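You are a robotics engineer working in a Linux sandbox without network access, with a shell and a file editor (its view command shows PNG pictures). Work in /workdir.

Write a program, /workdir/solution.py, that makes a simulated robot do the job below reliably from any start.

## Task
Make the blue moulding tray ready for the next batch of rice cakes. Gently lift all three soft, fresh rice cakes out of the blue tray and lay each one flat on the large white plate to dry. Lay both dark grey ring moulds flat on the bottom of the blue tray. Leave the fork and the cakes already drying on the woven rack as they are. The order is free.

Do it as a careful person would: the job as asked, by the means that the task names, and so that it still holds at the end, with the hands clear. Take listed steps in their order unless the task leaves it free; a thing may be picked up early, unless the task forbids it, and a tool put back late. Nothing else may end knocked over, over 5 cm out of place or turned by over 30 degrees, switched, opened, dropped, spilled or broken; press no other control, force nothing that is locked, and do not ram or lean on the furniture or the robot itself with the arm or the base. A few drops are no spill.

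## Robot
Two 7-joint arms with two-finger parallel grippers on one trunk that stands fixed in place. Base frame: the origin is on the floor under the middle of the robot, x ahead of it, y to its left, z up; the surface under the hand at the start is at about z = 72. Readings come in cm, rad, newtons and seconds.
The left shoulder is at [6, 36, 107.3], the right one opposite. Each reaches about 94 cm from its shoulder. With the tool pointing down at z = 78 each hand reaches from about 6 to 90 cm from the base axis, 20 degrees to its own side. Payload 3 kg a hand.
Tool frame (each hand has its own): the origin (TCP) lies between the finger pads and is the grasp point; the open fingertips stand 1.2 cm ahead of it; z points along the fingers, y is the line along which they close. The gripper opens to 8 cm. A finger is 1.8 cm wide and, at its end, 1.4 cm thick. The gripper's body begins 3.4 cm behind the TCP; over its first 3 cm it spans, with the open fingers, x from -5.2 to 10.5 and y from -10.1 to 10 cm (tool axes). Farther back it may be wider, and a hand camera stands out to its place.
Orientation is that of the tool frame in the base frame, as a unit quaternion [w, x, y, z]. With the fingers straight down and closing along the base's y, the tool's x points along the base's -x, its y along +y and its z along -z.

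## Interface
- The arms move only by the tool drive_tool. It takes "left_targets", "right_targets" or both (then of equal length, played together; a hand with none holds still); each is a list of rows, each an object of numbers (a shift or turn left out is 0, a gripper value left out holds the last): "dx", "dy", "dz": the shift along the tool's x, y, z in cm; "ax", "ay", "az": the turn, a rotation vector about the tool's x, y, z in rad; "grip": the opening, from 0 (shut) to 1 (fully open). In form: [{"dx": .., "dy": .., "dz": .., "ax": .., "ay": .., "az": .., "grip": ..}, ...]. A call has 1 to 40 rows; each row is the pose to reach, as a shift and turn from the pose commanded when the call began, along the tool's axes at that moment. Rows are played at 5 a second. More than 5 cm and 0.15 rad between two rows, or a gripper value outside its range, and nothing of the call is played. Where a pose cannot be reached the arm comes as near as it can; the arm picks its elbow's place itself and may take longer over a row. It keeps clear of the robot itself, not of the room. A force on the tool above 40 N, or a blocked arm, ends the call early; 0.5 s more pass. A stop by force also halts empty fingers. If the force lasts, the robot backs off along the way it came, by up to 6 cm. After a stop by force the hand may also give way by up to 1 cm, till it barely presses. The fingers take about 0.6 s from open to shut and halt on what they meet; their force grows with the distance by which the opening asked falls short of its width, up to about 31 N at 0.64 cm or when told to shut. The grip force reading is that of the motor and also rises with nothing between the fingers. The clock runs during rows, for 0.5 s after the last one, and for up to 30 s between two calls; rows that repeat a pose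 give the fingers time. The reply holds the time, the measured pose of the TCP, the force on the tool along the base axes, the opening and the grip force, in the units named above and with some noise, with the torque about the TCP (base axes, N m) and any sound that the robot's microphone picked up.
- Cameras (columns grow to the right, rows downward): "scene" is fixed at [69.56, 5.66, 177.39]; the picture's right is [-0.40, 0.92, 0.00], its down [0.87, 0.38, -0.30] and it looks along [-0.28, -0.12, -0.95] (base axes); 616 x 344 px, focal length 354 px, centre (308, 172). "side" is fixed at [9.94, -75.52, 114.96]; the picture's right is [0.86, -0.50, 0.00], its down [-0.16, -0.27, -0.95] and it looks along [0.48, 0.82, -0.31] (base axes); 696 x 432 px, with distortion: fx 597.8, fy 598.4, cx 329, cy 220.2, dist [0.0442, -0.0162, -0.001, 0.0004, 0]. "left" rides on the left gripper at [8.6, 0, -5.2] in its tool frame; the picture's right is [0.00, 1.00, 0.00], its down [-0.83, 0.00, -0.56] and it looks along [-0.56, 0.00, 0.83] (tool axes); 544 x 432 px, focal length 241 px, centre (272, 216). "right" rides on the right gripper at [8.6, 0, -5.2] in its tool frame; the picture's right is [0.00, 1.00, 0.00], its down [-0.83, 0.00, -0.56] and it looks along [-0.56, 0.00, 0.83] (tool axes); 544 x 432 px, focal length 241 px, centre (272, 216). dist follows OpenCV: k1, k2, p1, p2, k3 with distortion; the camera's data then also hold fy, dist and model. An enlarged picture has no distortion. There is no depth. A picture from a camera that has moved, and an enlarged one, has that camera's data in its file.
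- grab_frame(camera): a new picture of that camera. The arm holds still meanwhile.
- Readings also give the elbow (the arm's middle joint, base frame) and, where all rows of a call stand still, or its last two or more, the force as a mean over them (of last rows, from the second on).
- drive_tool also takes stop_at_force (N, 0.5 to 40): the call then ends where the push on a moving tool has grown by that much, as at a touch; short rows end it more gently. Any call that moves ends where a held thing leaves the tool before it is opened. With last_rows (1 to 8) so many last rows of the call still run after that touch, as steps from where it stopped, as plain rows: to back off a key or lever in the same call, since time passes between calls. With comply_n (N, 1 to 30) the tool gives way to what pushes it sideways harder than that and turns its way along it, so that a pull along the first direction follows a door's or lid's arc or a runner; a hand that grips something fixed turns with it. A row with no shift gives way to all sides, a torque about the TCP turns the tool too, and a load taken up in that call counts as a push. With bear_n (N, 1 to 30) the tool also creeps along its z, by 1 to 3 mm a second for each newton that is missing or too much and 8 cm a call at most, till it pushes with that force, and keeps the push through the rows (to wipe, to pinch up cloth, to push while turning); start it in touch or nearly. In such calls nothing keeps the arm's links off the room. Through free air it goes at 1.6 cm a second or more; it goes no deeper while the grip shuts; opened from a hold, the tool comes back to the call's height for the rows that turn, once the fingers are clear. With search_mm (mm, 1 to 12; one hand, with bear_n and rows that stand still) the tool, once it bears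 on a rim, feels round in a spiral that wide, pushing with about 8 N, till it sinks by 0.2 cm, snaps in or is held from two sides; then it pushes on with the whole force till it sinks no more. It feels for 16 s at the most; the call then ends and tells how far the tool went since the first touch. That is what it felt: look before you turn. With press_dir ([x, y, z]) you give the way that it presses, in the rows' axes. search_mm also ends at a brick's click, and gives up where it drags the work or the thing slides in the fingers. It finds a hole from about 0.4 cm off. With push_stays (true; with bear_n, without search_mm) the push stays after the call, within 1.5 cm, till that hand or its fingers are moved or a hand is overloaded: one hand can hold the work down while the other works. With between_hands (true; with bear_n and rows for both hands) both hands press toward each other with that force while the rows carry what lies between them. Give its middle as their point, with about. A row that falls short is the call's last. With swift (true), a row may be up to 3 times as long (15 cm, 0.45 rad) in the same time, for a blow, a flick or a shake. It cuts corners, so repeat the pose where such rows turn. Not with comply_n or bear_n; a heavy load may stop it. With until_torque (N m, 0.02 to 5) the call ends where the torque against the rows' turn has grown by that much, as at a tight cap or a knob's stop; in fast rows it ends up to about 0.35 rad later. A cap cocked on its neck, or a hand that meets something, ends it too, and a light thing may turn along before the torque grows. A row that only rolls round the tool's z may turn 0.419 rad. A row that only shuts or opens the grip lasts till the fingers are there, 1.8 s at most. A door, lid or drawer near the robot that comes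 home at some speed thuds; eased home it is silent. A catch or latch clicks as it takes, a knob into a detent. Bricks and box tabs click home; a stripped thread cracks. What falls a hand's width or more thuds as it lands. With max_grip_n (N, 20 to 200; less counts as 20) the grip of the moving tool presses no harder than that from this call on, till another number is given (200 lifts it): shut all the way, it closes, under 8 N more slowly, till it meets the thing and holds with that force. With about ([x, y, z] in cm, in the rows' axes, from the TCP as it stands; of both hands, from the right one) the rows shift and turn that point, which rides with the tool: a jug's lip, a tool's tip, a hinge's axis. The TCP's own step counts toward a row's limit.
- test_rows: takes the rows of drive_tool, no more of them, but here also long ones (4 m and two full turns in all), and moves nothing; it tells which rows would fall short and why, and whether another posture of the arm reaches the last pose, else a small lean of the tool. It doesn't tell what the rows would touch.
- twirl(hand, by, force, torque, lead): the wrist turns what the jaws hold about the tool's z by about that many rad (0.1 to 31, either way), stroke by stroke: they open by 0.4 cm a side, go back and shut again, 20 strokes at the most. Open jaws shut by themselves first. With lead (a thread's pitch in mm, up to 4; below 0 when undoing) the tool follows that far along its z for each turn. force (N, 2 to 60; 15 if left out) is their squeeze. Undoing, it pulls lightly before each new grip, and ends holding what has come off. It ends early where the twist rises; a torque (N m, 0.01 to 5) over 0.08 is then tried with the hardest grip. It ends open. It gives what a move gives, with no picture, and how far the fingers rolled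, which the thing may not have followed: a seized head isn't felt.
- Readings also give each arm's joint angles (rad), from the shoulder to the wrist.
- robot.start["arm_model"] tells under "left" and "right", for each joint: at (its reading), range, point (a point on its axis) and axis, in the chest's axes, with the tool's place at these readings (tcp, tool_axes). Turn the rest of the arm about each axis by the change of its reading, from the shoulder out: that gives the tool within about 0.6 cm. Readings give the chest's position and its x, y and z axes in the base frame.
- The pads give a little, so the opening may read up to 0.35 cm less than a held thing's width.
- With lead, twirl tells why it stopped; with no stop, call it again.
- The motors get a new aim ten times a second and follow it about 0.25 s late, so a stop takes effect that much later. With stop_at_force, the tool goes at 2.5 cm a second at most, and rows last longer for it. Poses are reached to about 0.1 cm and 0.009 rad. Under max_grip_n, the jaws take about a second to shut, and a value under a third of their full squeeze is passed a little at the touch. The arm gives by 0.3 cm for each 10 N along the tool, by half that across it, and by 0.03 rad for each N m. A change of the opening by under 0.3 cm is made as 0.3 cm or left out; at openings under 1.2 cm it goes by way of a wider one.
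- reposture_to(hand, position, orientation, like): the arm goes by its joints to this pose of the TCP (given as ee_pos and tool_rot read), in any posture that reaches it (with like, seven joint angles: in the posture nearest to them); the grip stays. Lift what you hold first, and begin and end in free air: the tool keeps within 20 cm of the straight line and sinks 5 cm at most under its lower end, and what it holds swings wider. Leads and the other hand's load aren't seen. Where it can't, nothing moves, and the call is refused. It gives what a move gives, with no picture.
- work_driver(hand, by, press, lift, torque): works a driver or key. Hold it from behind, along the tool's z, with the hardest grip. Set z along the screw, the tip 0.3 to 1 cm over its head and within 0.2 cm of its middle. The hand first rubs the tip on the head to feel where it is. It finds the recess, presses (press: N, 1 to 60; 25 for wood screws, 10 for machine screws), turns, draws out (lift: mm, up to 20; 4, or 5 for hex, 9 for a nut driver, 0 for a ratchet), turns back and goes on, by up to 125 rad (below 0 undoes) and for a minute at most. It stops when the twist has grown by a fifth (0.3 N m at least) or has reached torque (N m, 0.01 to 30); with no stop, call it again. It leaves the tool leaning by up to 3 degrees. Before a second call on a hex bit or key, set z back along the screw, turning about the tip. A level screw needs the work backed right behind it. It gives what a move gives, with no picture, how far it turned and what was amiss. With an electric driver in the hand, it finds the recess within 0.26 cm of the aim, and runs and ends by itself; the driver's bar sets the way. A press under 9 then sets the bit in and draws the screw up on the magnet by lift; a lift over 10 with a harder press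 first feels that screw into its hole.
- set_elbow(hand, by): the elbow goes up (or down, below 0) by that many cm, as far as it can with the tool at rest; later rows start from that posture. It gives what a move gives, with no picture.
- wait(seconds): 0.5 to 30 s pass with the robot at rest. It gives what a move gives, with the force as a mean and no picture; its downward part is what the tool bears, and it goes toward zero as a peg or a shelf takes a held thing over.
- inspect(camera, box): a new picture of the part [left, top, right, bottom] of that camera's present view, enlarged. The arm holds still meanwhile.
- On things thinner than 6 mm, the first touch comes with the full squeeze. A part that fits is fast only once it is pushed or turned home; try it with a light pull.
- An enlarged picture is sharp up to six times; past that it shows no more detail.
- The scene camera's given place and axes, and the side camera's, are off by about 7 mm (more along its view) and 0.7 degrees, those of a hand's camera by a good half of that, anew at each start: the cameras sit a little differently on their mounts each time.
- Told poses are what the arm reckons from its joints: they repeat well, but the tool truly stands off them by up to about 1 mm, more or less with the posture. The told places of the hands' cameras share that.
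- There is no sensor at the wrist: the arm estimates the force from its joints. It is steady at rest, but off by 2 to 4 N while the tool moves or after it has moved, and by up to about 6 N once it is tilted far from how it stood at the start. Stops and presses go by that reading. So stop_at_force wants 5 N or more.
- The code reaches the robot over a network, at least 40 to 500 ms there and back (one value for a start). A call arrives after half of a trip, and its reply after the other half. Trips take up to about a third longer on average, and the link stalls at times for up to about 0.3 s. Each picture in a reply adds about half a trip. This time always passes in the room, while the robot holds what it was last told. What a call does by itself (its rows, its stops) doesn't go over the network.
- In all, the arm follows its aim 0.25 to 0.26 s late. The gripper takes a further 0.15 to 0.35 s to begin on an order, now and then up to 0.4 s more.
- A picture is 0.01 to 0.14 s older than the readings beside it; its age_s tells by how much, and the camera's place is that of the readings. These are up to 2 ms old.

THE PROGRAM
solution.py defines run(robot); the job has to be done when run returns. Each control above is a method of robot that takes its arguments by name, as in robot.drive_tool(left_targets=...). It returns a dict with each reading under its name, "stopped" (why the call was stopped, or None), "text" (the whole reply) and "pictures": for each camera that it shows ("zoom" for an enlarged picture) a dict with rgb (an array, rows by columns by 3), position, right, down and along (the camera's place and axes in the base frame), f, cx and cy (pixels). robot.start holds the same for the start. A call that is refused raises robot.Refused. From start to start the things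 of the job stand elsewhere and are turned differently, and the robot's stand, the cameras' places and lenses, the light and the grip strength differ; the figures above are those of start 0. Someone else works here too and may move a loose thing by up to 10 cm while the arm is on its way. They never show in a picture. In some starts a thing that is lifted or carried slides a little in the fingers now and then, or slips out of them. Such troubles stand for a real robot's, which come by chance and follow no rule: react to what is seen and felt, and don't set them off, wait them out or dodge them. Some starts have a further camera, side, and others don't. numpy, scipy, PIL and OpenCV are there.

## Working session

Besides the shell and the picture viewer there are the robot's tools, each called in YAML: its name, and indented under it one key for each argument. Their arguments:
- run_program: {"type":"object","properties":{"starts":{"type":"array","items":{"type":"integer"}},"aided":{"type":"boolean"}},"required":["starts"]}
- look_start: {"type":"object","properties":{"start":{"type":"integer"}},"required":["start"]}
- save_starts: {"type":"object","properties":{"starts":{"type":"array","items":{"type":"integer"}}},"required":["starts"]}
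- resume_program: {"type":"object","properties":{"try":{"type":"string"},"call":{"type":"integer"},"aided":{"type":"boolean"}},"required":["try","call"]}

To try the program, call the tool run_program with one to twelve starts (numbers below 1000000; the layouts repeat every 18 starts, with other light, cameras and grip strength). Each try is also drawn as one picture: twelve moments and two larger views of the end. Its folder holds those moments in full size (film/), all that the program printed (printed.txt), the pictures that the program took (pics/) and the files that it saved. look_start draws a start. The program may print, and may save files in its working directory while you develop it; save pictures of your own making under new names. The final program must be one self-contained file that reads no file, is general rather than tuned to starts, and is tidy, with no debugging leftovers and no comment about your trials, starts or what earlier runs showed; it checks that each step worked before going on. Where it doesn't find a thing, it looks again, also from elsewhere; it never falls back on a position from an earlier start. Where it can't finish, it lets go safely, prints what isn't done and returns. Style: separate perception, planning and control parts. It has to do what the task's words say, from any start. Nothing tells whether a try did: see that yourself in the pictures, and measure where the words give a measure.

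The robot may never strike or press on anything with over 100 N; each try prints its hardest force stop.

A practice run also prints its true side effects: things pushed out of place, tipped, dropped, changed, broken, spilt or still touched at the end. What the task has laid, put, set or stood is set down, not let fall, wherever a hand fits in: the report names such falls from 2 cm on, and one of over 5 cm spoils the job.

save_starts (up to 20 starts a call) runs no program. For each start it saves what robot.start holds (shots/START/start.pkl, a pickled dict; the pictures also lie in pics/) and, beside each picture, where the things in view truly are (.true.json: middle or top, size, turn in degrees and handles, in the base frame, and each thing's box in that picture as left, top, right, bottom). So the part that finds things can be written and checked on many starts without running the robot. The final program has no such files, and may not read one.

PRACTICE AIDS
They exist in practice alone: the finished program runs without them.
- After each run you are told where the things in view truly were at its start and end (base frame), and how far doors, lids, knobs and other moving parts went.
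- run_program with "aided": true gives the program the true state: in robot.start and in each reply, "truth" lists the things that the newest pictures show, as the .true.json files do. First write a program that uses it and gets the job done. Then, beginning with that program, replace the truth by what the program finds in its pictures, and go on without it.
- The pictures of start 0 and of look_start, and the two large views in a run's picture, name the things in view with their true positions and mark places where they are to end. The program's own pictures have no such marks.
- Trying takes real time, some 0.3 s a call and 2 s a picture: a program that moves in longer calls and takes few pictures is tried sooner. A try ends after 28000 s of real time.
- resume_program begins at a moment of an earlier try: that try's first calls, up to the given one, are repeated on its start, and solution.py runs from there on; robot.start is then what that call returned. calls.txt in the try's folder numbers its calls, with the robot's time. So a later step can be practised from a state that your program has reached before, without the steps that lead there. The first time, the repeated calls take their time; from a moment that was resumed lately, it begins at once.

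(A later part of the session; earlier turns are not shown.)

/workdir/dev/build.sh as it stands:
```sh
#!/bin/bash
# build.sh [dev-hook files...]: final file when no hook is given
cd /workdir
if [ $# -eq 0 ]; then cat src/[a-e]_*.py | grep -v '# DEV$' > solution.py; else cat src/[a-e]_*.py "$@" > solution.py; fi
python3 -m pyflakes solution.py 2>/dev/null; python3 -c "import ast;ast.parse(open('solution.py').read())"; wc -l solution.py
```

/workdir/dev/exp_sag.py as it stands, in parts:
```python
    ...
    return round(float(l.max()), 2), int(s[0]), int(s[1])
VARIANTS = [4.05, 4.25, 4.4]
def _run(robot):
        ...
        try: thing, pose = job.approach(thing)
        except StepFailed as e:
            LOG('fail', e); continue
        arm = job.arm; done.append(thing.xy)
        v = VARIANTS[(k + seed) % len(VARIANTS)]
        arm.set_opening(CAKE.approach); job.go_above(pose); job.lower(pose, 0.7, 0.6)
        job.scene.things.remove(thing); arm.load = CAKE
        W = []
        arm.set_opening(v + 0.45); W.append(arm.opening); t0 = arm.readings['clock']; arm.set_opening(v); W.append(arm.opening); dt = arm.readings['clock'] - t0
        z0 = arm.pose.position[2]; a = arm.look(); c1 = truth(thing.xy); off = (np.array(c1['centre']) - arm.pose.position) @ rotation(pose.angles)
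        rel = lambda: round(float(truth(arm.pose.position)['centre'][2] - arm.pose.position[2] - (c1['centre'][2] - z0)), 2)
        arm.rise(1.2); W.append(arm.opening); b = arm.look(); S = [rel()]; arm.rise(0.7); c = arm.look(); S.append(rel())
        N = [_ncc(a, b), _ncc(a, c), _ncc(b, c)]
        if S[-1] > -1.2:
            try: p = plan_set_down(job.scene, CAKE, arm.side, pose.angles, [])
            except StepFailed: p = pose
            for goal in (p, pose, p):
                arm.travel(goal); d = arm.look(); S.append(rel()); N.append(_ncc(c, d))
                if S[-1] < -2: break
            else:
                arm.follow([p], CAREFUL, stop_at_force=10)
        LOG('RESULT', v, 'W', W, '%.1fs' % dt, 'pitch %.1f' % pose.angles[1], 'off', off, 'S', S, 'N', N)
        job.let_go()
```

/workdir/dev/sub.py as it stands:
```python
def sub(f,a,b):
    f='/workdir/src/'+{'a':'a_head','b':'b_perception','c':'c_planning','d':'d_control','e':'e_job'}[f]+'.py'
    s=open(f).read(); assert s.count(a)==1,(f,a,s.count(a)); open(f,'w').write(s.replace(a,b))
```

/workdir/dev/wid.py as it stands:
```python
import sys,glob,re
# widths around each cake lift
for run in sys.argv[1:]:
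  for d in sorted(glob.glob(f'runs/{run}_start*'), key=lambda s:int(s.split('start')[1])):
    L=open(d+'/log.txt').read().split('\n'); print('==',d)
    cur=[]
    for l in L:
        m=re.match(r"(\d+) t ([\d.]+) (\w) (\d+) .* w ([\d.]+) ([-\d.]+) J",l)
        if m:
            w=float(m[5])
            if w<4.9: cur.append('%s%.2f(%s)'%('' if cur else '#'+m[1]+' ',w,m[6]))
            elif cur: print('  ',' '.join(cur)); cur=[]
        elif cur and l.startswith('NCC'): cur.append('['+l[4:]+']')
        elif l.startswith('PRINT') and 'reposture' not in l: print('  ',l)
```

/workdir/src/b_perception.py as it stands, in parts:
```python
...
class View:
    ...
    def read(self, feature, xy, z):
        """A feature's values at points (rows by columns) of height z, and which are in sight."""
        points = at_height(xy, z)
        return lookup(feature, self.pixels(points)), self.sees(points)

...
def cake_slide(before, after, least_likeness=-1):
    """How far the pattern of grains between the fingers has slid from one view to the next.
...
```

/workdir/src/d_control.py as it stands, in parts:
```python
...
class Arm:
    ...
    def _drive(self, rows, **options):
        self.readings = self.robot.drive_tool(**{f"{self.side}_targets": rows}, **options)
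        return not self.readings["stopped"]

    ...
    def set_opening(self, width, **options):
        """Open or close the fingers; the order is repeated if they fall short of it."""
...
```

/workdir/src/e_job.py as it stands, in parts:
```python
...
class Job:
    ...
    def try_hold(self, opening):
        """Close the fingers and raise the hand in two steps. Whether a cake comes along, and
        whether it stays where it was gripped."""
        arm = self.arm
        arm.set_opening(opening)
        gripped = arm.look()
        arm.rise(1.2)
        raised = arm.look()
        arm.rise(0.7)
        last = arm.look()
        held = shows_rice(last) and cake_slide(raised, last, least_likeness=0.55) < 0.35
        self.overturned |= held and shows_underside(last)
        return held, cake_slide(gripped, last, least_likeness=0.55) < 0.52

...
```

run_program:
  starts: [165,152,157,118,164]

```text
start 165: the program ran to its end; ended at 338 s after 168 calls; force stops 0; side effects: none; picture: runs/075_start165/film.png
truly, at the start (base frame, cm): fresh rice cake middle [38.3, -8.2, 73.0]; dinner plate middle [74.3, -12.0, 73.4], turned 34.0 degrees; fresh rice cake middle [44.4, -10.2, 73.0]; fresh rice cake middle [43.7, 0.1, 73.0]; ring mould middle [66.1, 12.5, 72.6], turned 147.0 degrees; blue tray top [38.8, -3.0, 72.3], turned -89.0 degrees; ring mould middle [79.6, 13.2, 72.8], turned -127.0 degrees; drying rice cake middle [67.0, 23.6, 72.7], turned 154.0 degrees; drying rice cake middle [60.7, 23.1, 72.7], turned 67.0 degrees; drying rice cake middle [72.4, 23.7, 72.8], turned -113.0 degrees; drying rice cake middle [67.1, 29.2, 72.7], turned -110.0 degrees; drying rice cake middle [60.6, 29.0, 72.7], turned -154.0 degrees;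 drying rice cake middle [72.3, 28.9, 72.8], turned -97.0 degrees; drying rice cake middle [54.4, 24.3, 72.7], turned -82.0 degrees; drying rice cake middle [77.7, 23.7, 72.8], turned 64.0 degrees; drying rice cake middle [67.0, 34.6, 72.7], turned -11.0 degrees
truly, at the end (base frame, cm): fresh rice cake middle [72.2, -8.9, 73.4]; dinner plate middle [74.3, -12.0, 73.4], turned 34.0 degrees; fresh rice cake middle [72.2, -15.3, 73.4]; fresh rice cake middle [78.0, -12.0, 73.5]; ring mould middle [43.9, 2.1, 72.9], turned 151.0 degrees; blue tray top [38.9, -2.9, 72.3], turned -89.0 degrees; ring mould middle [43.5, -7.9, 72.9], turned -128.0 degrees; drying rice cake middle [62.3, 47.5, 72.7], turned -69.0 degrees; drying rice cake middle [61.4, 41.4, 72.7], turned 97.0 degrees; drying rice cake middle [55.9, 47.8, 72.7], turned -121.0 degrees; drying rice cake middle [55.0, 41.6, 72.8], turned 173.0 degrees; drying rice cake middle [67.4, 41.7, 72.7], turned -29.0 degrees; drying rice cake middle [60.4, 53.3, 72.7], turned 142.0 degrees; drying rice cake middle [67.9, 47.7, 72.7], turned -148.0 degrees; drying rice cake middle [60.3, 35.2, 72.7], turned -164.0 degrees; drying rice cake middle [54.1, 53.5, 72.8], turned -76.0 degrees
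Looking again: the rice cake is not held well enough to be carried.
Done: the cakes lie on the plate and the rings in the tray.

start 152: the program ran to its end; ended at 304 s after 161 calls; force stops 0; side effects: none; picture: runs/075_start152/film.png
truly, at the start (base frame, cm): fresh rice cake middle [34.1, -11.3, 73.1]; dinner plate middle [77.5, -8.2, 73.5], turned -16.0 degrees; fresh rice cake middle [33.4, -18.3, 73.2]; fresh rice cake middle [42.6, -15.6, 73.2]; ring mould middle [74.9, 15.2, 72.8], turned -102.0 degrees; blue tray top [39.2, -11.2, 72.4], turned -175.0 degrees; ring mould middle [64.8, 14.4, 72.6], turned 118.0 degrees; blue moulding tray middle [39.2, -11.2, 74.7], turned -175.0 degrees; fork middle [44.8, -6.8, 73.0], turned -149.0 degrees; drying rice cake middle [55.7, 23.1, 72.7], turned 67.0 degrees; steel bowl middle [38.3, -38.1, 66.6], turned -90.0 degrees; drying rice cake middle [62.0, 23.6, 72.7], turned 154.0 degrees; drying rice cake middle [49.4, 24.3, 72.7], turned -82.0 degrees; drying rice cake middle [67.4, 23.7, 72.8], turned -113.0 degrees; drying rice cake middle [55.6, 29.0, 72.7], turned -154.0 degrees; stained tin lid middle [64.8, -34.8, 65.7], turned -88.0 degrees
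truly, at the end (base frame, cm): fresh rice cake middle [75.0, 0.2, 73.5]; dinner plate middle [75.3, -3.4, 73.5], turned -16.0 degrees; fresh rice cake middle [71.7, -5.4, 73.4]; fresh rice cake middle [79.0, -5.3, 73.6]; ring mould middle [28.8, -12.0, 73.0], turned -51.0 degrees; blue tray top [39.1, -11.1, 72.4], turned -175.0 degrees; ring mould middle [44.3, -15.3, 73.1], turned 119.0 degrees; drying rice cake middle [57.3, 47.5, 72.7], turned -69.0 degrees; drying rice cake middle [62.9, 47.7, 72.7], turned -148.0 degrees; drying rice cake middle [62.4, 41.7, 72.7], turned -29.0 degrees; drying rice cake middle [56.4, 41.4, 72.7], turned 97.0 degrees; drying rice cake middle [68.1, 47.0, 72.8], turned -69.0 degrees; drying rice cake middle [61.7, 53.3, 72.8], turned 67.0 degrees; drying rice cake middle [67.8, 41.8, 72.7], turned -161.0 degrees; drying rice cake middle [55.4, 53.3, 72.7], turned 142.0 degrees; drying rice cake middle [50.9, 47.8, 72.7], turned -121.0 degrees
Done: the cakes lie on the plate and the rings in the tray.

start 157: the program ran to its end; ended at 309 s after 154 calls; force stops 0; side effects: none; picture: runs/075_start157/film.png
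truly, at the start (base frame, cm): fresh rice cake middle [32.1, -4.2, 73.3]; dinner plate middle [76.2, -8.3, 73.4], turned 105.0 degrees; fresh rice cake middle [30.1, -10.3, 73.3]; fresh rice cake middle [40.9, -9.2, 73.2]; ring mould middle [50.9, 16.9, 72.6], turned -179.0 degrees; blue tray top [37.7, -4.5, 72.5], turned -177.0 degrees; ring mould middle [67.2, 14.0, 72.6], turned 80.0 degrees; drying rice cake middle [48.5, 25.5, 72.8], turned 43.0 degrees; drying rice cake middle [54.4, 24.3, 72.7], turned -82.0 degrees; drying rice cake middle [42.6, 24.7, 72.7], turned 112.0 degrees; drying rice cake middle [49.0, 31.1, 72.7], turned -156.0 degrees; drying rice cake middle [54.2, 30.0, 72.7], turned 144.0 degrees; drying rice cake middle [43.6, 30.9, 72.7], turned -108.0 degrees; drying rice cake middle [60.7, 23.1, 72.7], turned 67.0 degrees; drying rice cake middle [60.6, 29.0, 72.7], turned -154.0 degrees; drying rice cake middle [36.9, 23.7, 72.7], turned 157.0 degrees
truly, at the end (base frame, cm): fresh rice cake middle [79.7, -8.3, 73.5]; dinner plate middle [76.2, -8.3, 73.4], turned 105.0 degrees; fresh rice cake middle [74.3, -11.7, 73.4]; fresh rice cake middle [74.4, -5.2, 73.4]; ring mould middle [27.4, -5.0, 73.3], turned 146.0 degrees; blue tray top [37.7, -4.6, 72.5], turned -177.0 degrees; ring mould middle [43.1, -9.1, 73.1], turned 80.0 degrees; drying rice cake middle [62.3, 47.5, 72.7], turned -69.0 degrees; drying rice cake middle [61.4, 41.4, 72.7], turned 97.0 degrees; drying rice cake middle [55.9, 47.8, 72.7], turned -121.0 degrees; drying rice cake middle [55.0, 41.6, 72.8], turned 173.0 degrees; drying rice cake middle [67.4, 41.7, 72.7], turned -29.0 degrees; drying rice cake middle [60.4, 53.3, 72.7], turned 142.0 degrees;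 drying rice cake middle [67.9, 47.7, 72.7], turned -148.0 degrees; drying rice cake middle [60.3, 35.2, 72.7], turned -164.0 degrees; drying rice cake middle [54.1, 53.5, 72.8], turned -76.0 degrees
Done: the cakes lie on the plate and the rings in the tray.

start 118: the program ran to its end; ended at 266 s after 140 calls; force stops 0; side effects: none; picture: runs/075_start118/film.png
truly, at the start (base frame, cm): fresh rice cake middle [38.3, -8.2, 73.0]; dinner plate middle [76.3, -10.2, 73.4], turned -98.0 degrees; fresh rice cake middle [44.4, -10.2, 73.0]; fresh rice cake middle [43.7, 0.1, 73.0]; ring mould middle [61.2, 11.0, 72.6], turned 44.0 degrees; blue tray top [38.8, -3.0, 72.3], turned -89.0 degrees; ring mould middle [76.8, 13.3, 72.6], turned 20.0 degrees; drying rice cake middle [54.4, 24.3, 72.7], turned -82.0 degrees; drying rice cake middle [48.5, 25.5, 72.8], turned 43.0 degrees; drying rice cake middle [54.2, 30.0, 72.7], turned 144.0 degrees; drying rice cake middle [60.7, 23.1, 72.7], turned 67.0 degrees; drying rice cake middle [60.6, 29.0, 72.7], turned -154.0 degrees; drying rice cake middle [49.0, 31.1, 72.7], turned -156.0 degrees; drying rice cake middle [42.6, 24.7, 72.7], turned 112.0 degrees; drying rice cake middle [54.1, 35.9, 72.7], turned -48.0 degrees; drying rice cake middle [43.6, 30.9, 72.7], turned -108.0 degrees
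truly, at the end (base frame, cm): fresh rice cake middle [74.1, -6.9, 73.4]; dinner plate middle [76.3, -10.2, 73.4], turned -98.0 degrees; fresh rice cake middle [74.2, -13.2, 73.4]; fresh rice cake middle [80.0, -9.9, 73.5]; ring mould middle [43.8, -7.7, 72.9], turned 44.0 degrees; blue tray top [39.1, -2.7, 72.3], turned -89.0 degrees; ring mould middle [43.9, 2.4, 72.9], turned 20.0 degrees; drying rice cake middle [62.3, 47.5, 72.7], turned -69.0 degrees; drying rice cake middle [61.4, 41.4, 72.7], turned 97.0 degrees; drying rice cake middle [55.9, 47.8, 72.7], turned -121.0 degrees; drying rice cake middle [55.0, 41.6, 72.8], turned 173.0 degrees; drying rice cake middle [67.4, 41.7, 72.7], turned -29.0 degrees; drying rice cake middle [60.4, 53.3, 72.7], turned 142.0 degrees; drying rice cake middle [67.9, 47.7, 72.7], turned -148.0 degrees; drying rice cake middle [60.3, 35.2, 72.7], turned -164.0 degrees; drying rice cake middle [54.1, 53.5, 72.8], turned -76.0 degrees
Done: the cakes lie on the plate and the rings in the tray.

start 164: the program ran to its end; ended at 424 s after 184 calls; force stops 0; side effects: none; picture: runs/075_start164/film.png
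truly, at the start (base frame, cm): fresh rice cake middle [34.6, -6.7, 73.1]; dinner plate middle [77.3, -8.7, 73.5], turned 166.0 degrees; fresh rice cake middle [28.6, -4.7, 73.0]; fresh rice cake middle [29.4, -15.1, 73.2]; ring mould middle [59.0, 13.2, 72.6], turned 149.0 degrees; blue tray top [34.2, -11.9, 72.5], turned 92.0 degrees; ring mould middle [71.8, 13.5, 72.6], turned -8.0 degrees; fork middle [38.1, -17.8, 73.1], turned 117.0 degrees; blue moulding tray middle [34.2, -11.9, 74.8], turned 92.0 degrees; drying rice cake middle [55.7, 23.1, 72.7], turned 67.0 degrees; drying rice cake middle [49.4, 24.3, 72.7], turned -82.0 degrees; steel bowl middle [38.3, -38.1, 66.6], turned -90.0 degrees; drying rice cake middle [55.6, 29.0, 72.7], turned -154.0 degrees; drying rice cake middle [62.0, 23.6, 72.7], turned 154.0 degrees; drying rice cake middle [43.5, 25.5, 72.8], turned 43.0 degrees; drying rice cake middle [49.2, 30.1, 72.7], turned 144.0 degrees
truly, at the end (base frame, cm): fresh rice cake middle [84.0, -10.8, 73.4]; dinner plate middle [86.1, -6.7, 73.4], turned 163.0 degrees; fresh rice cake middle [82.4, -4.8, 73.5]; fresh rice cake middle [88.7, -3.1, 73.4]; ring mould middle [29.2, -17.2, 73.1], turned 149.0 degrees; blue tray top [34.2, -11.8, 72.5], turned 92.0 degrees; ring mould middle [28.8, -6.9, 73.0], turned -8.0 degrees; drying rice cake middle [57.3, 47.5, 72.7], turned -69.0 degrees; drying rice cake middle [62.4, 41.7, 72.7], turned -29.0 degrees; drying rice cake middle [62.9, 47.7, 72.7], turned -148.0 degrees; drying rice cake middle [56.4, 41.4, 72.7], turned 97.0 degrees; drying rice cake middle [68.1, 47.0, 72.8], turned -69.0 degrees; drying rice cake middle [61.7, 53.3, 72.8], turned 67.0 degrees; drying rice cake middle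 [67.8, 41.8, 72.7], turned -161.0 degrees; drying rice cake middle [55.4, 53.3, 72.7], turned 142.0 degrees; drying rice cake middle [50.9, 47.8, 72.7], turned -121.0 degrees
Looking again: the rice cake is not held well enough to be carried.
Done: the cakes lie on the plate and the rings in the tray.
```

```bash
cd /workdir; python3 dev/wid.py 075 | sed 's/([0-9.-]*)//g'
```

```text
== runs/075_start118
   #12 4.51 4.07 4.07 4.07 [0.96 [-1  0]] [0.75 [-9  0]] 4.07 4.07 4.07 [0.99 [0 0]] 4.07 4.07
   #40 4.48 3.89 3.89 3.89 [0.96 [-1  0]] [0.91 [-5  0]] 3.89 3.89 3.89 [0.96 [0 0]] 3.89 3.89
   #69 4.48 3.89 4.00 4.00 [0.96 [-2  0]] [0.8 [-10   0]] 4.00 4.00 4.00 [0.98 [0 0]] 4.00 4.00
   PRINT Done: the cakes lie on the plate and the rings in the tray.
== runs/075_start152
   #12 4.49 3.91 3.91 3.91 [0.92 [-2  0]] [0.62 [-11   0]] 3.91 3.63 3.61 3.61 [0.94 [-2  0]] [0.67 [-8  0]] 3.61 3.61 3.61 [0.96 [0 0]] 3.61 3.61 3.61 3.61 [0.97 [0 0]] 3.61 3.61
   #55 4.51 3.93 3.93 3.93 [0.95 [-1  0]] [0.83 [-6  0]] 3.93 3.93 3.93 [0.94 [-1  1]] 3.93 3.93
   #83 4.49 3.91 3.91 3.91 [0.86 [-3  0]] [0.54 [-15  -1]] 3.91 3.61 3.61 3.61 [0.84 [-2  0]] [0.48 [-10   0]] 3.61 3.61 3.61 [0.95 [-1  0]] 3.61 3.61
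   PRINT Done: the cakes lie on the plate and the rings in the tray.
== runs/075_start157
   #12 4.51 4.03 4.03 4.03 [0.96 [-1  0]] [0.83 [-7  0]] 4.03 4.03 4.03 [0.99 [0 0]] 4.03 4.03
   #40 4.51 4.03 4.07 4.03 [0.95 [-2  0]] [0.67 [-12  -2]] 4.07 3.51 3.59 3.59 [0.95 [-1  0]] [0.77 [-7  0]] 3.59 3.59 3.59 [0.97 [0 0]] 3.59 3.59
   #75 4.48 4.03 4.03 4.03 [0.9 [-2  0]] [0.51 [-10   2]] 4.03 3.51 3.51 3.51 [0.97 [0 0]] [0.88 [-2  0]] 3.51 3.51 3.51 [0.98 [0 0]] 3.51 3.51
   PRINT Done: the cakes lie on the plate and the rings in the tray.
== runs/075_start164
   #12 4.51 4.05 4.05 4.05 [0.94 [-3  0]] [0.66 [-12   1]] 4.05 3.63 3.65 3.65 [0.97 [-1  0]] [0.79 [-8  0]] 3.65 3.65 3.65 3.65 3.65 3.65 3.65 [0.98 [0 0]] 3.65 3.65
   #55 4.47 4.07 4.09 3.98 [0.31 [-20   4]] [0.28 [-24   4]]
   PRINT Looking again: the rice cake is not held well enough to be carried.
   #77 4.49 4.09 4.09 4.09 [0.93 [-2  0]] [0.64 [-12   1]] 4.09 3.74 3.74 3.74 [0.94 [-2  0]] [0.66 [-12   0]] 3.74 3.74 3.74 3.74 [0.91 [0 0]] 3.74 3.74
   #113 3.94 3.65 3.65 3.65 [0.94 [-2  0]] [0.84 [-7 -1]] 3.65 3.65 3.65 [0.91 [0 0]] 3.65 3.65
   PRINT Done: the cakes lie on the plate and the rings in the tray.
== runs/075_start165
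   #12 4.28 4.00 4.00 4.00 [0.92 [-16   0]] [0.28 [30 13]]
   PRINT Looking again: the rice cake is not held well enough to be carried.
   #33 4.12 3.64 3.64 3.64 [0.98 [-1  0]] [0.9 [-8 -1]] 3.64 3.64 3.64 [0.99 [0 0]] 3.64 3.64
   #61 4.46 4.09 4.09 4.09 [0.95 [-1  0]] [0.88 [-6  0]] 4.09 4.09 4.09 [0.98 [0 0]] 4.09 4.09
   #90 4.50 4.05 4.05 4.05 [0.93 [-3  0]] [0.59 [-13   2]] 4.05 3.69 3.69 3.69 [0.96 [-1  0]] [0.69 [-7  1]] 3.69 3.69 3.69 [0.99 [0 0]] 3.69 3.69
   PRINT Done: the cakes lie on the plate and the rings in the tray.
```

```bash
cd /workdir; python3 - <<'E'
exec(open('dev/sub.py').read())
sub('e', "cake_slide(gripped, last, least_likeness=0.55) < 0.52", "cake_slide(gripped, last, least_likeness=0.45) < 0.6")
s=open('dev/exp_sag.py').read()
s=s.replace("VARIANTS = [4.05, 4.25, 4.4]","VARIANTS = [[4.0]]")
s=s.replace("arm.set_opening(v + 0.45); W.append(arm.opening); t0 = arm.readings['clock']; arm.set_opening(v); W.append(arm.opening)","t0 = arm.readings['clock']; arm._drive([{'grip': w / 8} for w in v]); W.append(arm.opening)")
s=s.replace("for goal in (p, pose, p):","for goal in (p,):")
open('dev/exp_sag2.py','w').write(s)
E
dev/build.sh dev/hook.py dev/exp_sag2.py
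```

```text
1493 solution.py
```

run_program:
  starts: [165,152,157,118,164]
  aided: true

```text
start 165: the program ran to its end; ended at 130 s after 67 calls; force stops 0; side effects: none; picture: runs/076_start165/film.png
truly, at the start (base frame, cm): fresh rice cake middle [38.3, -8.2, 73.0]; dinner plate middle [74.3, -12.0, 73.4], turned 34.0 degrees; fresh rice cake middle [44.4, -10.2, 73.0]; fresh rice cake middle [43.7, 0.1, 73.0]; ring mould middle [66.1, 12.5, 72.6], turned 147.0 degrees; blue tray top [38.8, -3.0, 72.3], turned -89.0 degrees; ring mould middle [79.6, 13.2, 72.8], turned -127.0 degrees; drying rice cake middle [67.0, 23.6, 72.7], turned 154.0 degrees; drying rice cake middle [60.7, 23.1, 72.7], turned 67.0 degrees; drying rice cake middle [72.4, 23.7, 72.8], turned -113.0 degrees; drying rice cake middle [67.1, 29.2, 72.7], turned -110.0 degrees; drying rice cake middle [60.6, 29.0, 72.7], turned -154.0 degrees; drying rice cake middle [72.3, 28.9, 72.8], turned -97.0 degrees; drying rice cake middle [54.4, 24.3, 72.7], turned -82.0 degrees; drying rice cake middle [77.7, 23.7, 72.8], turned 64.0 degrees; drying rice cake middle [67.0, 34.6, 72.7], turned -11.0 degrees
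truly, at the end (base frame, cm): fresh rice cake middle [77.8, -12.0, 73.5]; dinner plate middle [74.3, -12.0, 73.4], turned 34.0 degrees; fresh rice cake middle [71.9, -8.3, 73.4]; fresh rice cake middle [43.8, 0.0, 73.0]; ring mould middle [66.1, 12.5, 72.6], turned 147.0 degrees; blue tray top [39.0, -2.9, 72.3], turned -89.0 degrees; ring mould middle [79.6, 13.2, 72.8], turned -127.0 degrees; stained tin lid middle [69.8, -34.8, 65.7], turned -88.0 degrees; drying rice cake middle [62.3, 47.5, 72.7], turned -69.0 degrees; drying rice cake middle [61.4, 41.4, 72.7], turned 97.0 degrees; drying rice cake middle [55.9, 47.8, 72.7], turned -121.0 degrees; drying rice cake middle [55.0, 41.6, 72.8], turned 173.0 degrees; drying rice cake middle [72.4, 23.7, 72.8], turned -113.0 degrees; drying rice cake middle [67.0, 23.6, 72.7], turned 154.0 degrees; drying rice cake middle [67.4, 41.7, 72.7], turned -29.0 degrees; drying rice cake middle [60.4, 53.3, 72.7], turned 142.0 degrees

start 152: the program ran to its end; ended at 137 s after 70 calls; force stops 0; side effects: none; picture: runs/076_start152/film.png
truly, at the start (base frame, cm): fresh rice cake middle [34.1, -11.3, 73.1]; dinner plate middle [77.5, -8.2, 73.5], turned -16.0 degrees; fresh rice cake middle [33.4, -18.3, 73.2]; fresh rice cake middle [42.6, -15.6, 73.2]; ring mould middle [74.9, 15.2, 72.8], turned -102.0 degrees; blue tray top [39.2, -11.2, 72.4], turned -175.0 degrees; ring mould middle [64.8, 14.4, 72.6], turned 118.0 degrees; blue moulding tray middle [39.2, -11.2, 74.7], turned -175.0 degrees; fork middle [44.8, -6.8, 73.0], turned -149.0 degrees; drying rice cake middle [55.7, 23.1, 72.7], turned 67.0 degrees; steel bowl middle [38.3, -38.1, 66.6], turned -90.0 degrees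; drying rice cake middle [62.0, 23.6, 72.7], turned 154.0 degrees; drying rice cake middle [49.4, 24.3, 72.7], turned -82.0 degrees; drying rice cake middle [67.4, 23.7, 72.8], turned -113.0 degrees; drying rice cake middle [55.6, 29.0, 72.7], turned -154.0 degrees; stained tin lid middle [64.8, -34.8, 65.7], turned -88.0 degrees
truly, at the end (base frame, cm): fresh rice cake middle [80.0, -10.6, 73.5]; dinner plate middle [77.5, -8.2, 73.5], turned -16.0 degrees; fresh rice cake middle [73.5, -9.2, 73.5]; fresh rice cake middle [78.4, -4.9, 73.6]; ring mould middle [74.9, 15.2, 72.8], turned -102.0 degrees; ring mould middle [64.8, 14.4, 72.6], turned 118.0 degrees; fork middle [44.7, -6.8, 73.0], turned -148.0 degrees; stained tin lid middle [64.8, -34.8, 65.7], turned -88.0 degrees; drying rice cake middle [57.3, 47.5, 72.7], turned -69.0 degrees; drying rice cake middle [62.4, 41.7, 72.7], turned -29.0 degrees; drying rice cake middle [62.9, 47.7, 72.7], turned -148.0 degrees; drying rice cake middle [56.4, 41.4, 72.7], turned 97.0 degrees; drying rice cake middle [68.1, 47.0, 72.8], turned -69.0 degrees; drying rice cake middle [61.7, 53.3, 72.8], turned 67.0 degrees; drying rice cake middle [67.8, 41.8, 72.7], turned -161.0 degrees; drying rice cake middle [55.4, 53.3, 72.7], turned 142.0 degrees

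start 157: the program ran to its end; ended at 144 s after 70 calls; force stops 0; side effects: none; picture: runs/076_start157/film.png
truly, at the start (base frame, cm): fresh rice cake middle [32.1, -4.2, 73.3]; dinner plate middle [76.2, -8.3, 73.4], turned 105.0 degrees; fresh rice cake middle [30.1, -10.3, 73.3]; fresh rice cake middle [40.9, -9.2, 73.2]; ring mould middle [50.9, 16.9, 72.6], turned -179.0 degrees; blue tray top [37.7, -4.5, 72.5], turned -177.0 degrees; ring mould middle [67.2, 14.0, 72.6], turned 80.0 degrees; drying rice cake middle [48.5, 25.5, 72.8], turned 43.0 degrees; drying rice cake middle [54.4, 24.3, 72.7], turned -82.0 degrees; drying rice cake middle [42.6, 24.7, 72.7], turned 112.0 degrees; drying rice cake middle [49.0, 31.1, 72.7], turned -156.0 degrees; drying rice cake middle [54.2, 30.0, 72.7], turned 144.0 degrees; drying rice cake middle [43.6, 30.9, 72.7], turned -108.0 degrees; drying rice cake middle [60.7, 23.1, 72.7], turned 67.0 degrees; drying rice cake middle [60.6, 29.0, 72.7], turned -154.0 degrees; drying rice cake middle [36.9, 23.7, 72.7], turned 157.0 degrees
truly, at the end (base frame, cm): fresh rice cake middle [74.5, -5.4, 73.4]; dinner plate middle [76.2, -8.3, 73.4], turned 105.0 degrees; fresh rice cake middle [74.3, -11.6, 73.4]; fresh rice cake middle [79.9, -8.4, 73.5]; ring mould middle [50.9, 16.9, 72.6], turned -179.0 degrees; blue tray top [37.8, -4.6, 72.5], turned -177.0 degrees; ring mould middle [67.2, 14.0, 72.6], turned 80.0 degrees; stained tin lid middle [69.8, -34.8, 65.7], turned -88.0 degrees; drying rice cake middle [62.3, 47.5, 72.7], turned -69.0 degrees; drying rice cake middle [61.4, 41.4, 72.7], turned 97.0 degrees; drying rice cake middle [55.9, 47.8, 72.7], turned -121.0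 degrees; drying rice cake middle [55.0, 41.6, 72.8], turned 173.0 degrees; drying rice cake middle [67.4, 41.7, 72.7], turned -29.0 degrees; drying rice cake middle [60.4, 53.3, 72.7], turned 142.0 degrees; drying rice cake middle [67.9, 47.7, 72.7], turned -148.0 degrees; drying rice cake middle [60.3, 35.2, 72.7], turned -164.0 degrees

start 118: the program ran to its end; ended at 136 s after 71 calls; force stops 0; side effects: none; picture: runs/076_start118/film.png
truly, at the start (base frame, cm): fresh rice cake middle [38.3, -8.2, 73.0]; dinner plate middle [76.3, -10.2, 73.4], turned -98.0 degrees; fresh rice cake middle [44.4, -10.2, 73.0]; fresh rice cake middle [43.7, 0.1, 73.0]; ring mould middle [61.2, 11.0, 72.6], turned 44.0 degrees; blue tray top [38.8, -3.0, 72.3], turned -89.0 degrees; ring mould middle [76.8, 13.3, 72.6], turned 20.0 degrees; drying rice cake middle [54.4, 24.3, 72.7], turned -82.0 degrees; drying rice cake middle [48.5, 25.5, 72.8], turned 43.0 degrees; drying rice cake middle [54.2, 30.0, 72.7], turned 144.0 degrees; drying rice cake middle [60.7, 23.1, 72.7], turned 67.0 degrees; drying rice cake middle [60.6, 29.0, 72.7], turned -154.0 degrees; drying rice cake middle [49.0, 31.1, 72.7], turned -156.0 degrees; drying rice cake middle [42.6, 24.7, 72.7], turned 112.0 degrees; drying rice cake middle [54.1, 35.9, 72.7], turned -48.0 degrees; drying rice cake middle [43.6, 30.9, 72.7], turned -108.0 degrees
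truly, at the end (base frame, cm): fresh rice cake middle [74.2, -6.8, 73.4]; dinner plate middle [76.3, -10.2, 73.4], turned -98.0 degrees; fresh rice cake middle [74.2, -13.2, 73.4]; fresh rice cake middle [80.0, -10.0, 73.5]; ring mould middle [61.2, 11.0, 72.6], turned 44.0 degrees; blue tray top [38.9, -2.9, 72.3], turned -89.0 degrees; ring mould middle [76.8, 13.3, 72.6], turned 20.0 degrees; stained tin lid middle [69.8, -34.8, 65.7], turned -88.0 degrees; drying rice cake middle [62.3, 47.5, 72.7], turned -69.0 degrees; drying rice cake middle [61.4, 41.4, 72.7], turned 97.0 degrees; drying rice cake middle [55.9, 47.8, 72.7], turned -121.0 degrees; drying rice cake middle [55.0, 41.6, 72.8], turned 173.0 degrees; drying rice cake middle [67.4, 41.7, 72.7], turned -29.0 degrees; drying rice cake middle [60.4, 53.3, 72.7], turned 142.0 degrees; drying rice cake middle [67.9, 47.7, 72.7], turned -148.0 degrees; drying rice cake middle [60.3, 35.2, 72.7], turned -164.0 degrees

start 164: the program ran to its end; ended at 166 s after 72 calls; force stops 0; side effects: none; picture: runs/076_start164/film.png
truly, at the start (base frame, cm): fresh rice cake middle [34.6, -6.7, 73.1]; dinner plate middle [77.3, -8.7, 73.5], turned 166.0 degrees; fresh rice cake middle [28.6, -4.7, 73.0]; fresh rice cake middle [29.4, -15.1, 73.2]; ring mould middle [59.0, 13.2, 72.6], turned 149.0 degrees; blue tray top [34.2, -11.9, 72.5], turned 92.0 degrees; ring mould middle [71.8, 13.5, 72.6], turned -8.0 degrees; fork middle [38.1, -17.8, 73.1], turned 117.0 degrees; blue moulding tray middle [34.2, -11.9, 74.8], turned 92.0 degrees; drying rice cake middle [55.7, 23.1, 72.7], turned 67.0 degrees; drying rice cake middle [49.4, 24.3, 72.7], turned -82.0 degrees; steel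 bowl middle [38.3, -38.1, 66.6], turned -90.0 degrees; drying rice cake middle [55.6, 29.0, 72.7], turned -154.0 degrees; drying rice cake middle [62.0, 23.6, 72.7], turned 154.0 degrees; drying rice cake middle [43.5, 25.5, 72.8], turned 43.0 degrees; drying rice cake middle [49.2, 30.1, 72.7], turned 144.0 degrees
truly, at the end (base frame, cm): fresh rice cake middle [79.2, -12.0, 73.5]; dinner plate middle [77.3, -8.7, 73.5], turned 166.0 degrees; fresh rice cake middle [73.5, -9.9, 73.5]; fresh rice cake middle [78.2, -5.8, 73.6]; ring mould middle [59.0, 13.2, 72.6], turned 149.0 degrees; blue tray top [34.3, -11.8, 72.5], turned 92.0 degrees; ring mould middle [71.8, 13.5, 72.6], turned -8.0 degrees; stained tin lid middle [64.8, -34.8, 65.7], turned -88.0 degrees; drying rice cake middle [57.3, 47.5, 72.7], turned -69.0 degrees; drying rice cake middle [62.4, 41.7, 72.7], turned -29.0 degrees; drying rice cake middle [62.9, 47.7, 72.7], turned -148.0 degrees; drying rice cake middle [56.4, 41.4, 72.7], turned 97.0 degrees; drying rice cake middle [68.1, 47.0, 72.8], turned -69.0 degrees; drying rice cake middle [67.8, 41.8, 72.7], turned -161.0 degrees; drying rice cake middle [61.7, 53.3, 72.8], turned 67.0 degrees; drying rice cake middle [55.4, 53.3, 72.7], turned 142.0 degrees
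```

```bash
cd /workdir; for d in runs/076_start*; do grep RESULT $d/log.txt | sed "s/^RESULT/${d##*start}/; s/, /,/g" | cut -c1-220; done
```

```text
118 [4.0] W [4.0,4.0] 2.4s pitch -0.0 off [-0.35  0.12  0.51] S [-0.3,-0.29,-0.33] N [(0.83,-7,0),(0.74,-9,0),(0.94,-2,0),(0.93,-1,0)]
118 [4.0] W [4.03,4.0] 1.4s pitch -0.0 off [-0.04  0.08  0.55] S [-0.18,-0.12,-0.16] N [(0.89,-5,0),(0.87,-6,1),(0.94,-1,0),(0.91,-1,0)]
118 [4.0] W [4.0,4.0] 2.4s pitch -0.1 off [ 0.04 -0.06  0.61] S [-0.34,-0.39,-0.36] N [(0.71,-9,1),(0.63,-12,2),(0.93,-3,0),(0.58,-3,-1)]
152 [4.0] W [4.01,4.01] 1.2s pitch -0.0 off [ 0.29 -0.15  0.54] S [-0.28,-0.38,-0.39] N [(0.64,-10,0),(0.6,-13,-1),(0.92,-2,0),(0.88,-1,0)]
152 [4.0] W [4.01,4.01] 1.4s pitch -0.0 off [0.07 0.01 0.59] S [-0.16,-0.19,-0.21] N [(0.86,-6,1),(0.85,-7,1),(0.96,-1,0),(0.56,-1,2)]
152 [4.0] W [4.01,3.99] 1.2s pitch -0.0 off [ 0.22 -0.06  0.58] S [-0.39,-0.47,-0.57] N [(0.61,-15,-1),(0.49,-19,-2),(0.84,-4,0),(0.62,-2,0)]
157 [4.0] W [4.0,4.0] 1.3s pitch -0.0 off [0.07 0.02 0.56] S [-0.27,-0.24,-0.24] N [(0.87,-7,0),(0.85,-8,-1),(0.95,-2,0),(0.64,-3,-1)]
157 [4.0] W [4.0,4.0] 2.0s pitch -0.0 off [0.31 0.01 0.59] S [-0.16,-0.2,-0.25] N [(0.89,-6,0),(0.86,-7,0),(0.96,-1,0),(0.45,0,3)]
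157 [4.0] W [4.0,4.0] 1.3s pitch -0.1 off [ 0.23 -0.04  0.71] S [-0.24,-0.38,-0.4] N [(0.68,-8,2),(0.49,-10,3),(0.86,-3,0),(0.88,-1,1)]
164 [4.0] W [4.0,4.0] 1.5s pitch -0.0 off [ 0.55 -0.    0.55] S [-0.29,-0.36,-0.46] N [(0.8,-10,0),(0.71,-13,1),(0.95,-2,0),(0.76,-3,3)]
164 [4.0] W [3.76,3.98] 1.4s pitch -0.0 off [ 0.11 -0.02  0.56] S [-0.16,-0.19,-0.18] N [(0.86,-5,0),(0.85,-6,0),(0.95,-1,0),(0.76,-1,0)]
164 [4.0] W [3.98,3.98] 1.5s pitch 0.1 off [0.09 0.06 0.72] S [-0.21,-0.35,-0.36] N [(0.72,-12,1),(0.63,-15,1),(0.9,-3,0),(0.54,0,-2)]
165 [4.0] W [3.99,3.99] 1.9s pitch -0.0 off [-0.35  0.06  0.56] S [-1.17,-1.87] N [(0.74,-30,-2),(0.27,30,14),(0.93,-15,0)]
165 [4.0] W [4.0,4.0] 1.3s pitch -0.0 off [-0.03  0.05  0.55] S [-0.16,-0.16,-0.15] N [(0.93,-5,0),(0.89,-6,0),(0.94,-1,0),(0.53,-2,-2)]
165 [4.0] W [4.0,4.0] 1.3s pitch 0.1 off [0.1  0.01 0.65] S [-0.29,-0.41,-0.46] N [(0.8,-11,-1),(0.71,-15,-1),(0.87,-3,0),(0.84,-1,0)]
```

```bash
cd /workdir; ls; cat dev/build.sh; wc -l src/*.py
```

```text
dev
pics
runs
shots
solution.py
src
src_flip
src_v1
src_v2
src_v3
src_v4
src_v5
src_v5_before
src_v6
src_v7
start0
#!/bin/bash
# build.sh [dev-hook files...]: final file when no hook is given
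cd /workdir
if [ $# -eq 0 ]; then cat src/[a-e]_*.py | grep -v '# DEV$' > solution.py; else cat src/[a-e]_*.py "$@" > solution.py; fi
python3 -m pyflakes solution.py 2>/dev/null; python3 -c "import ast;ast.parse(open('solution.py').read())"; wc -l solution.py
  206 src/a_head.py
  493 src/b_perception.py
  290 src/c_planning.py
  110 src/d_control.py
  290 src/e_job.py
 1389 total
```

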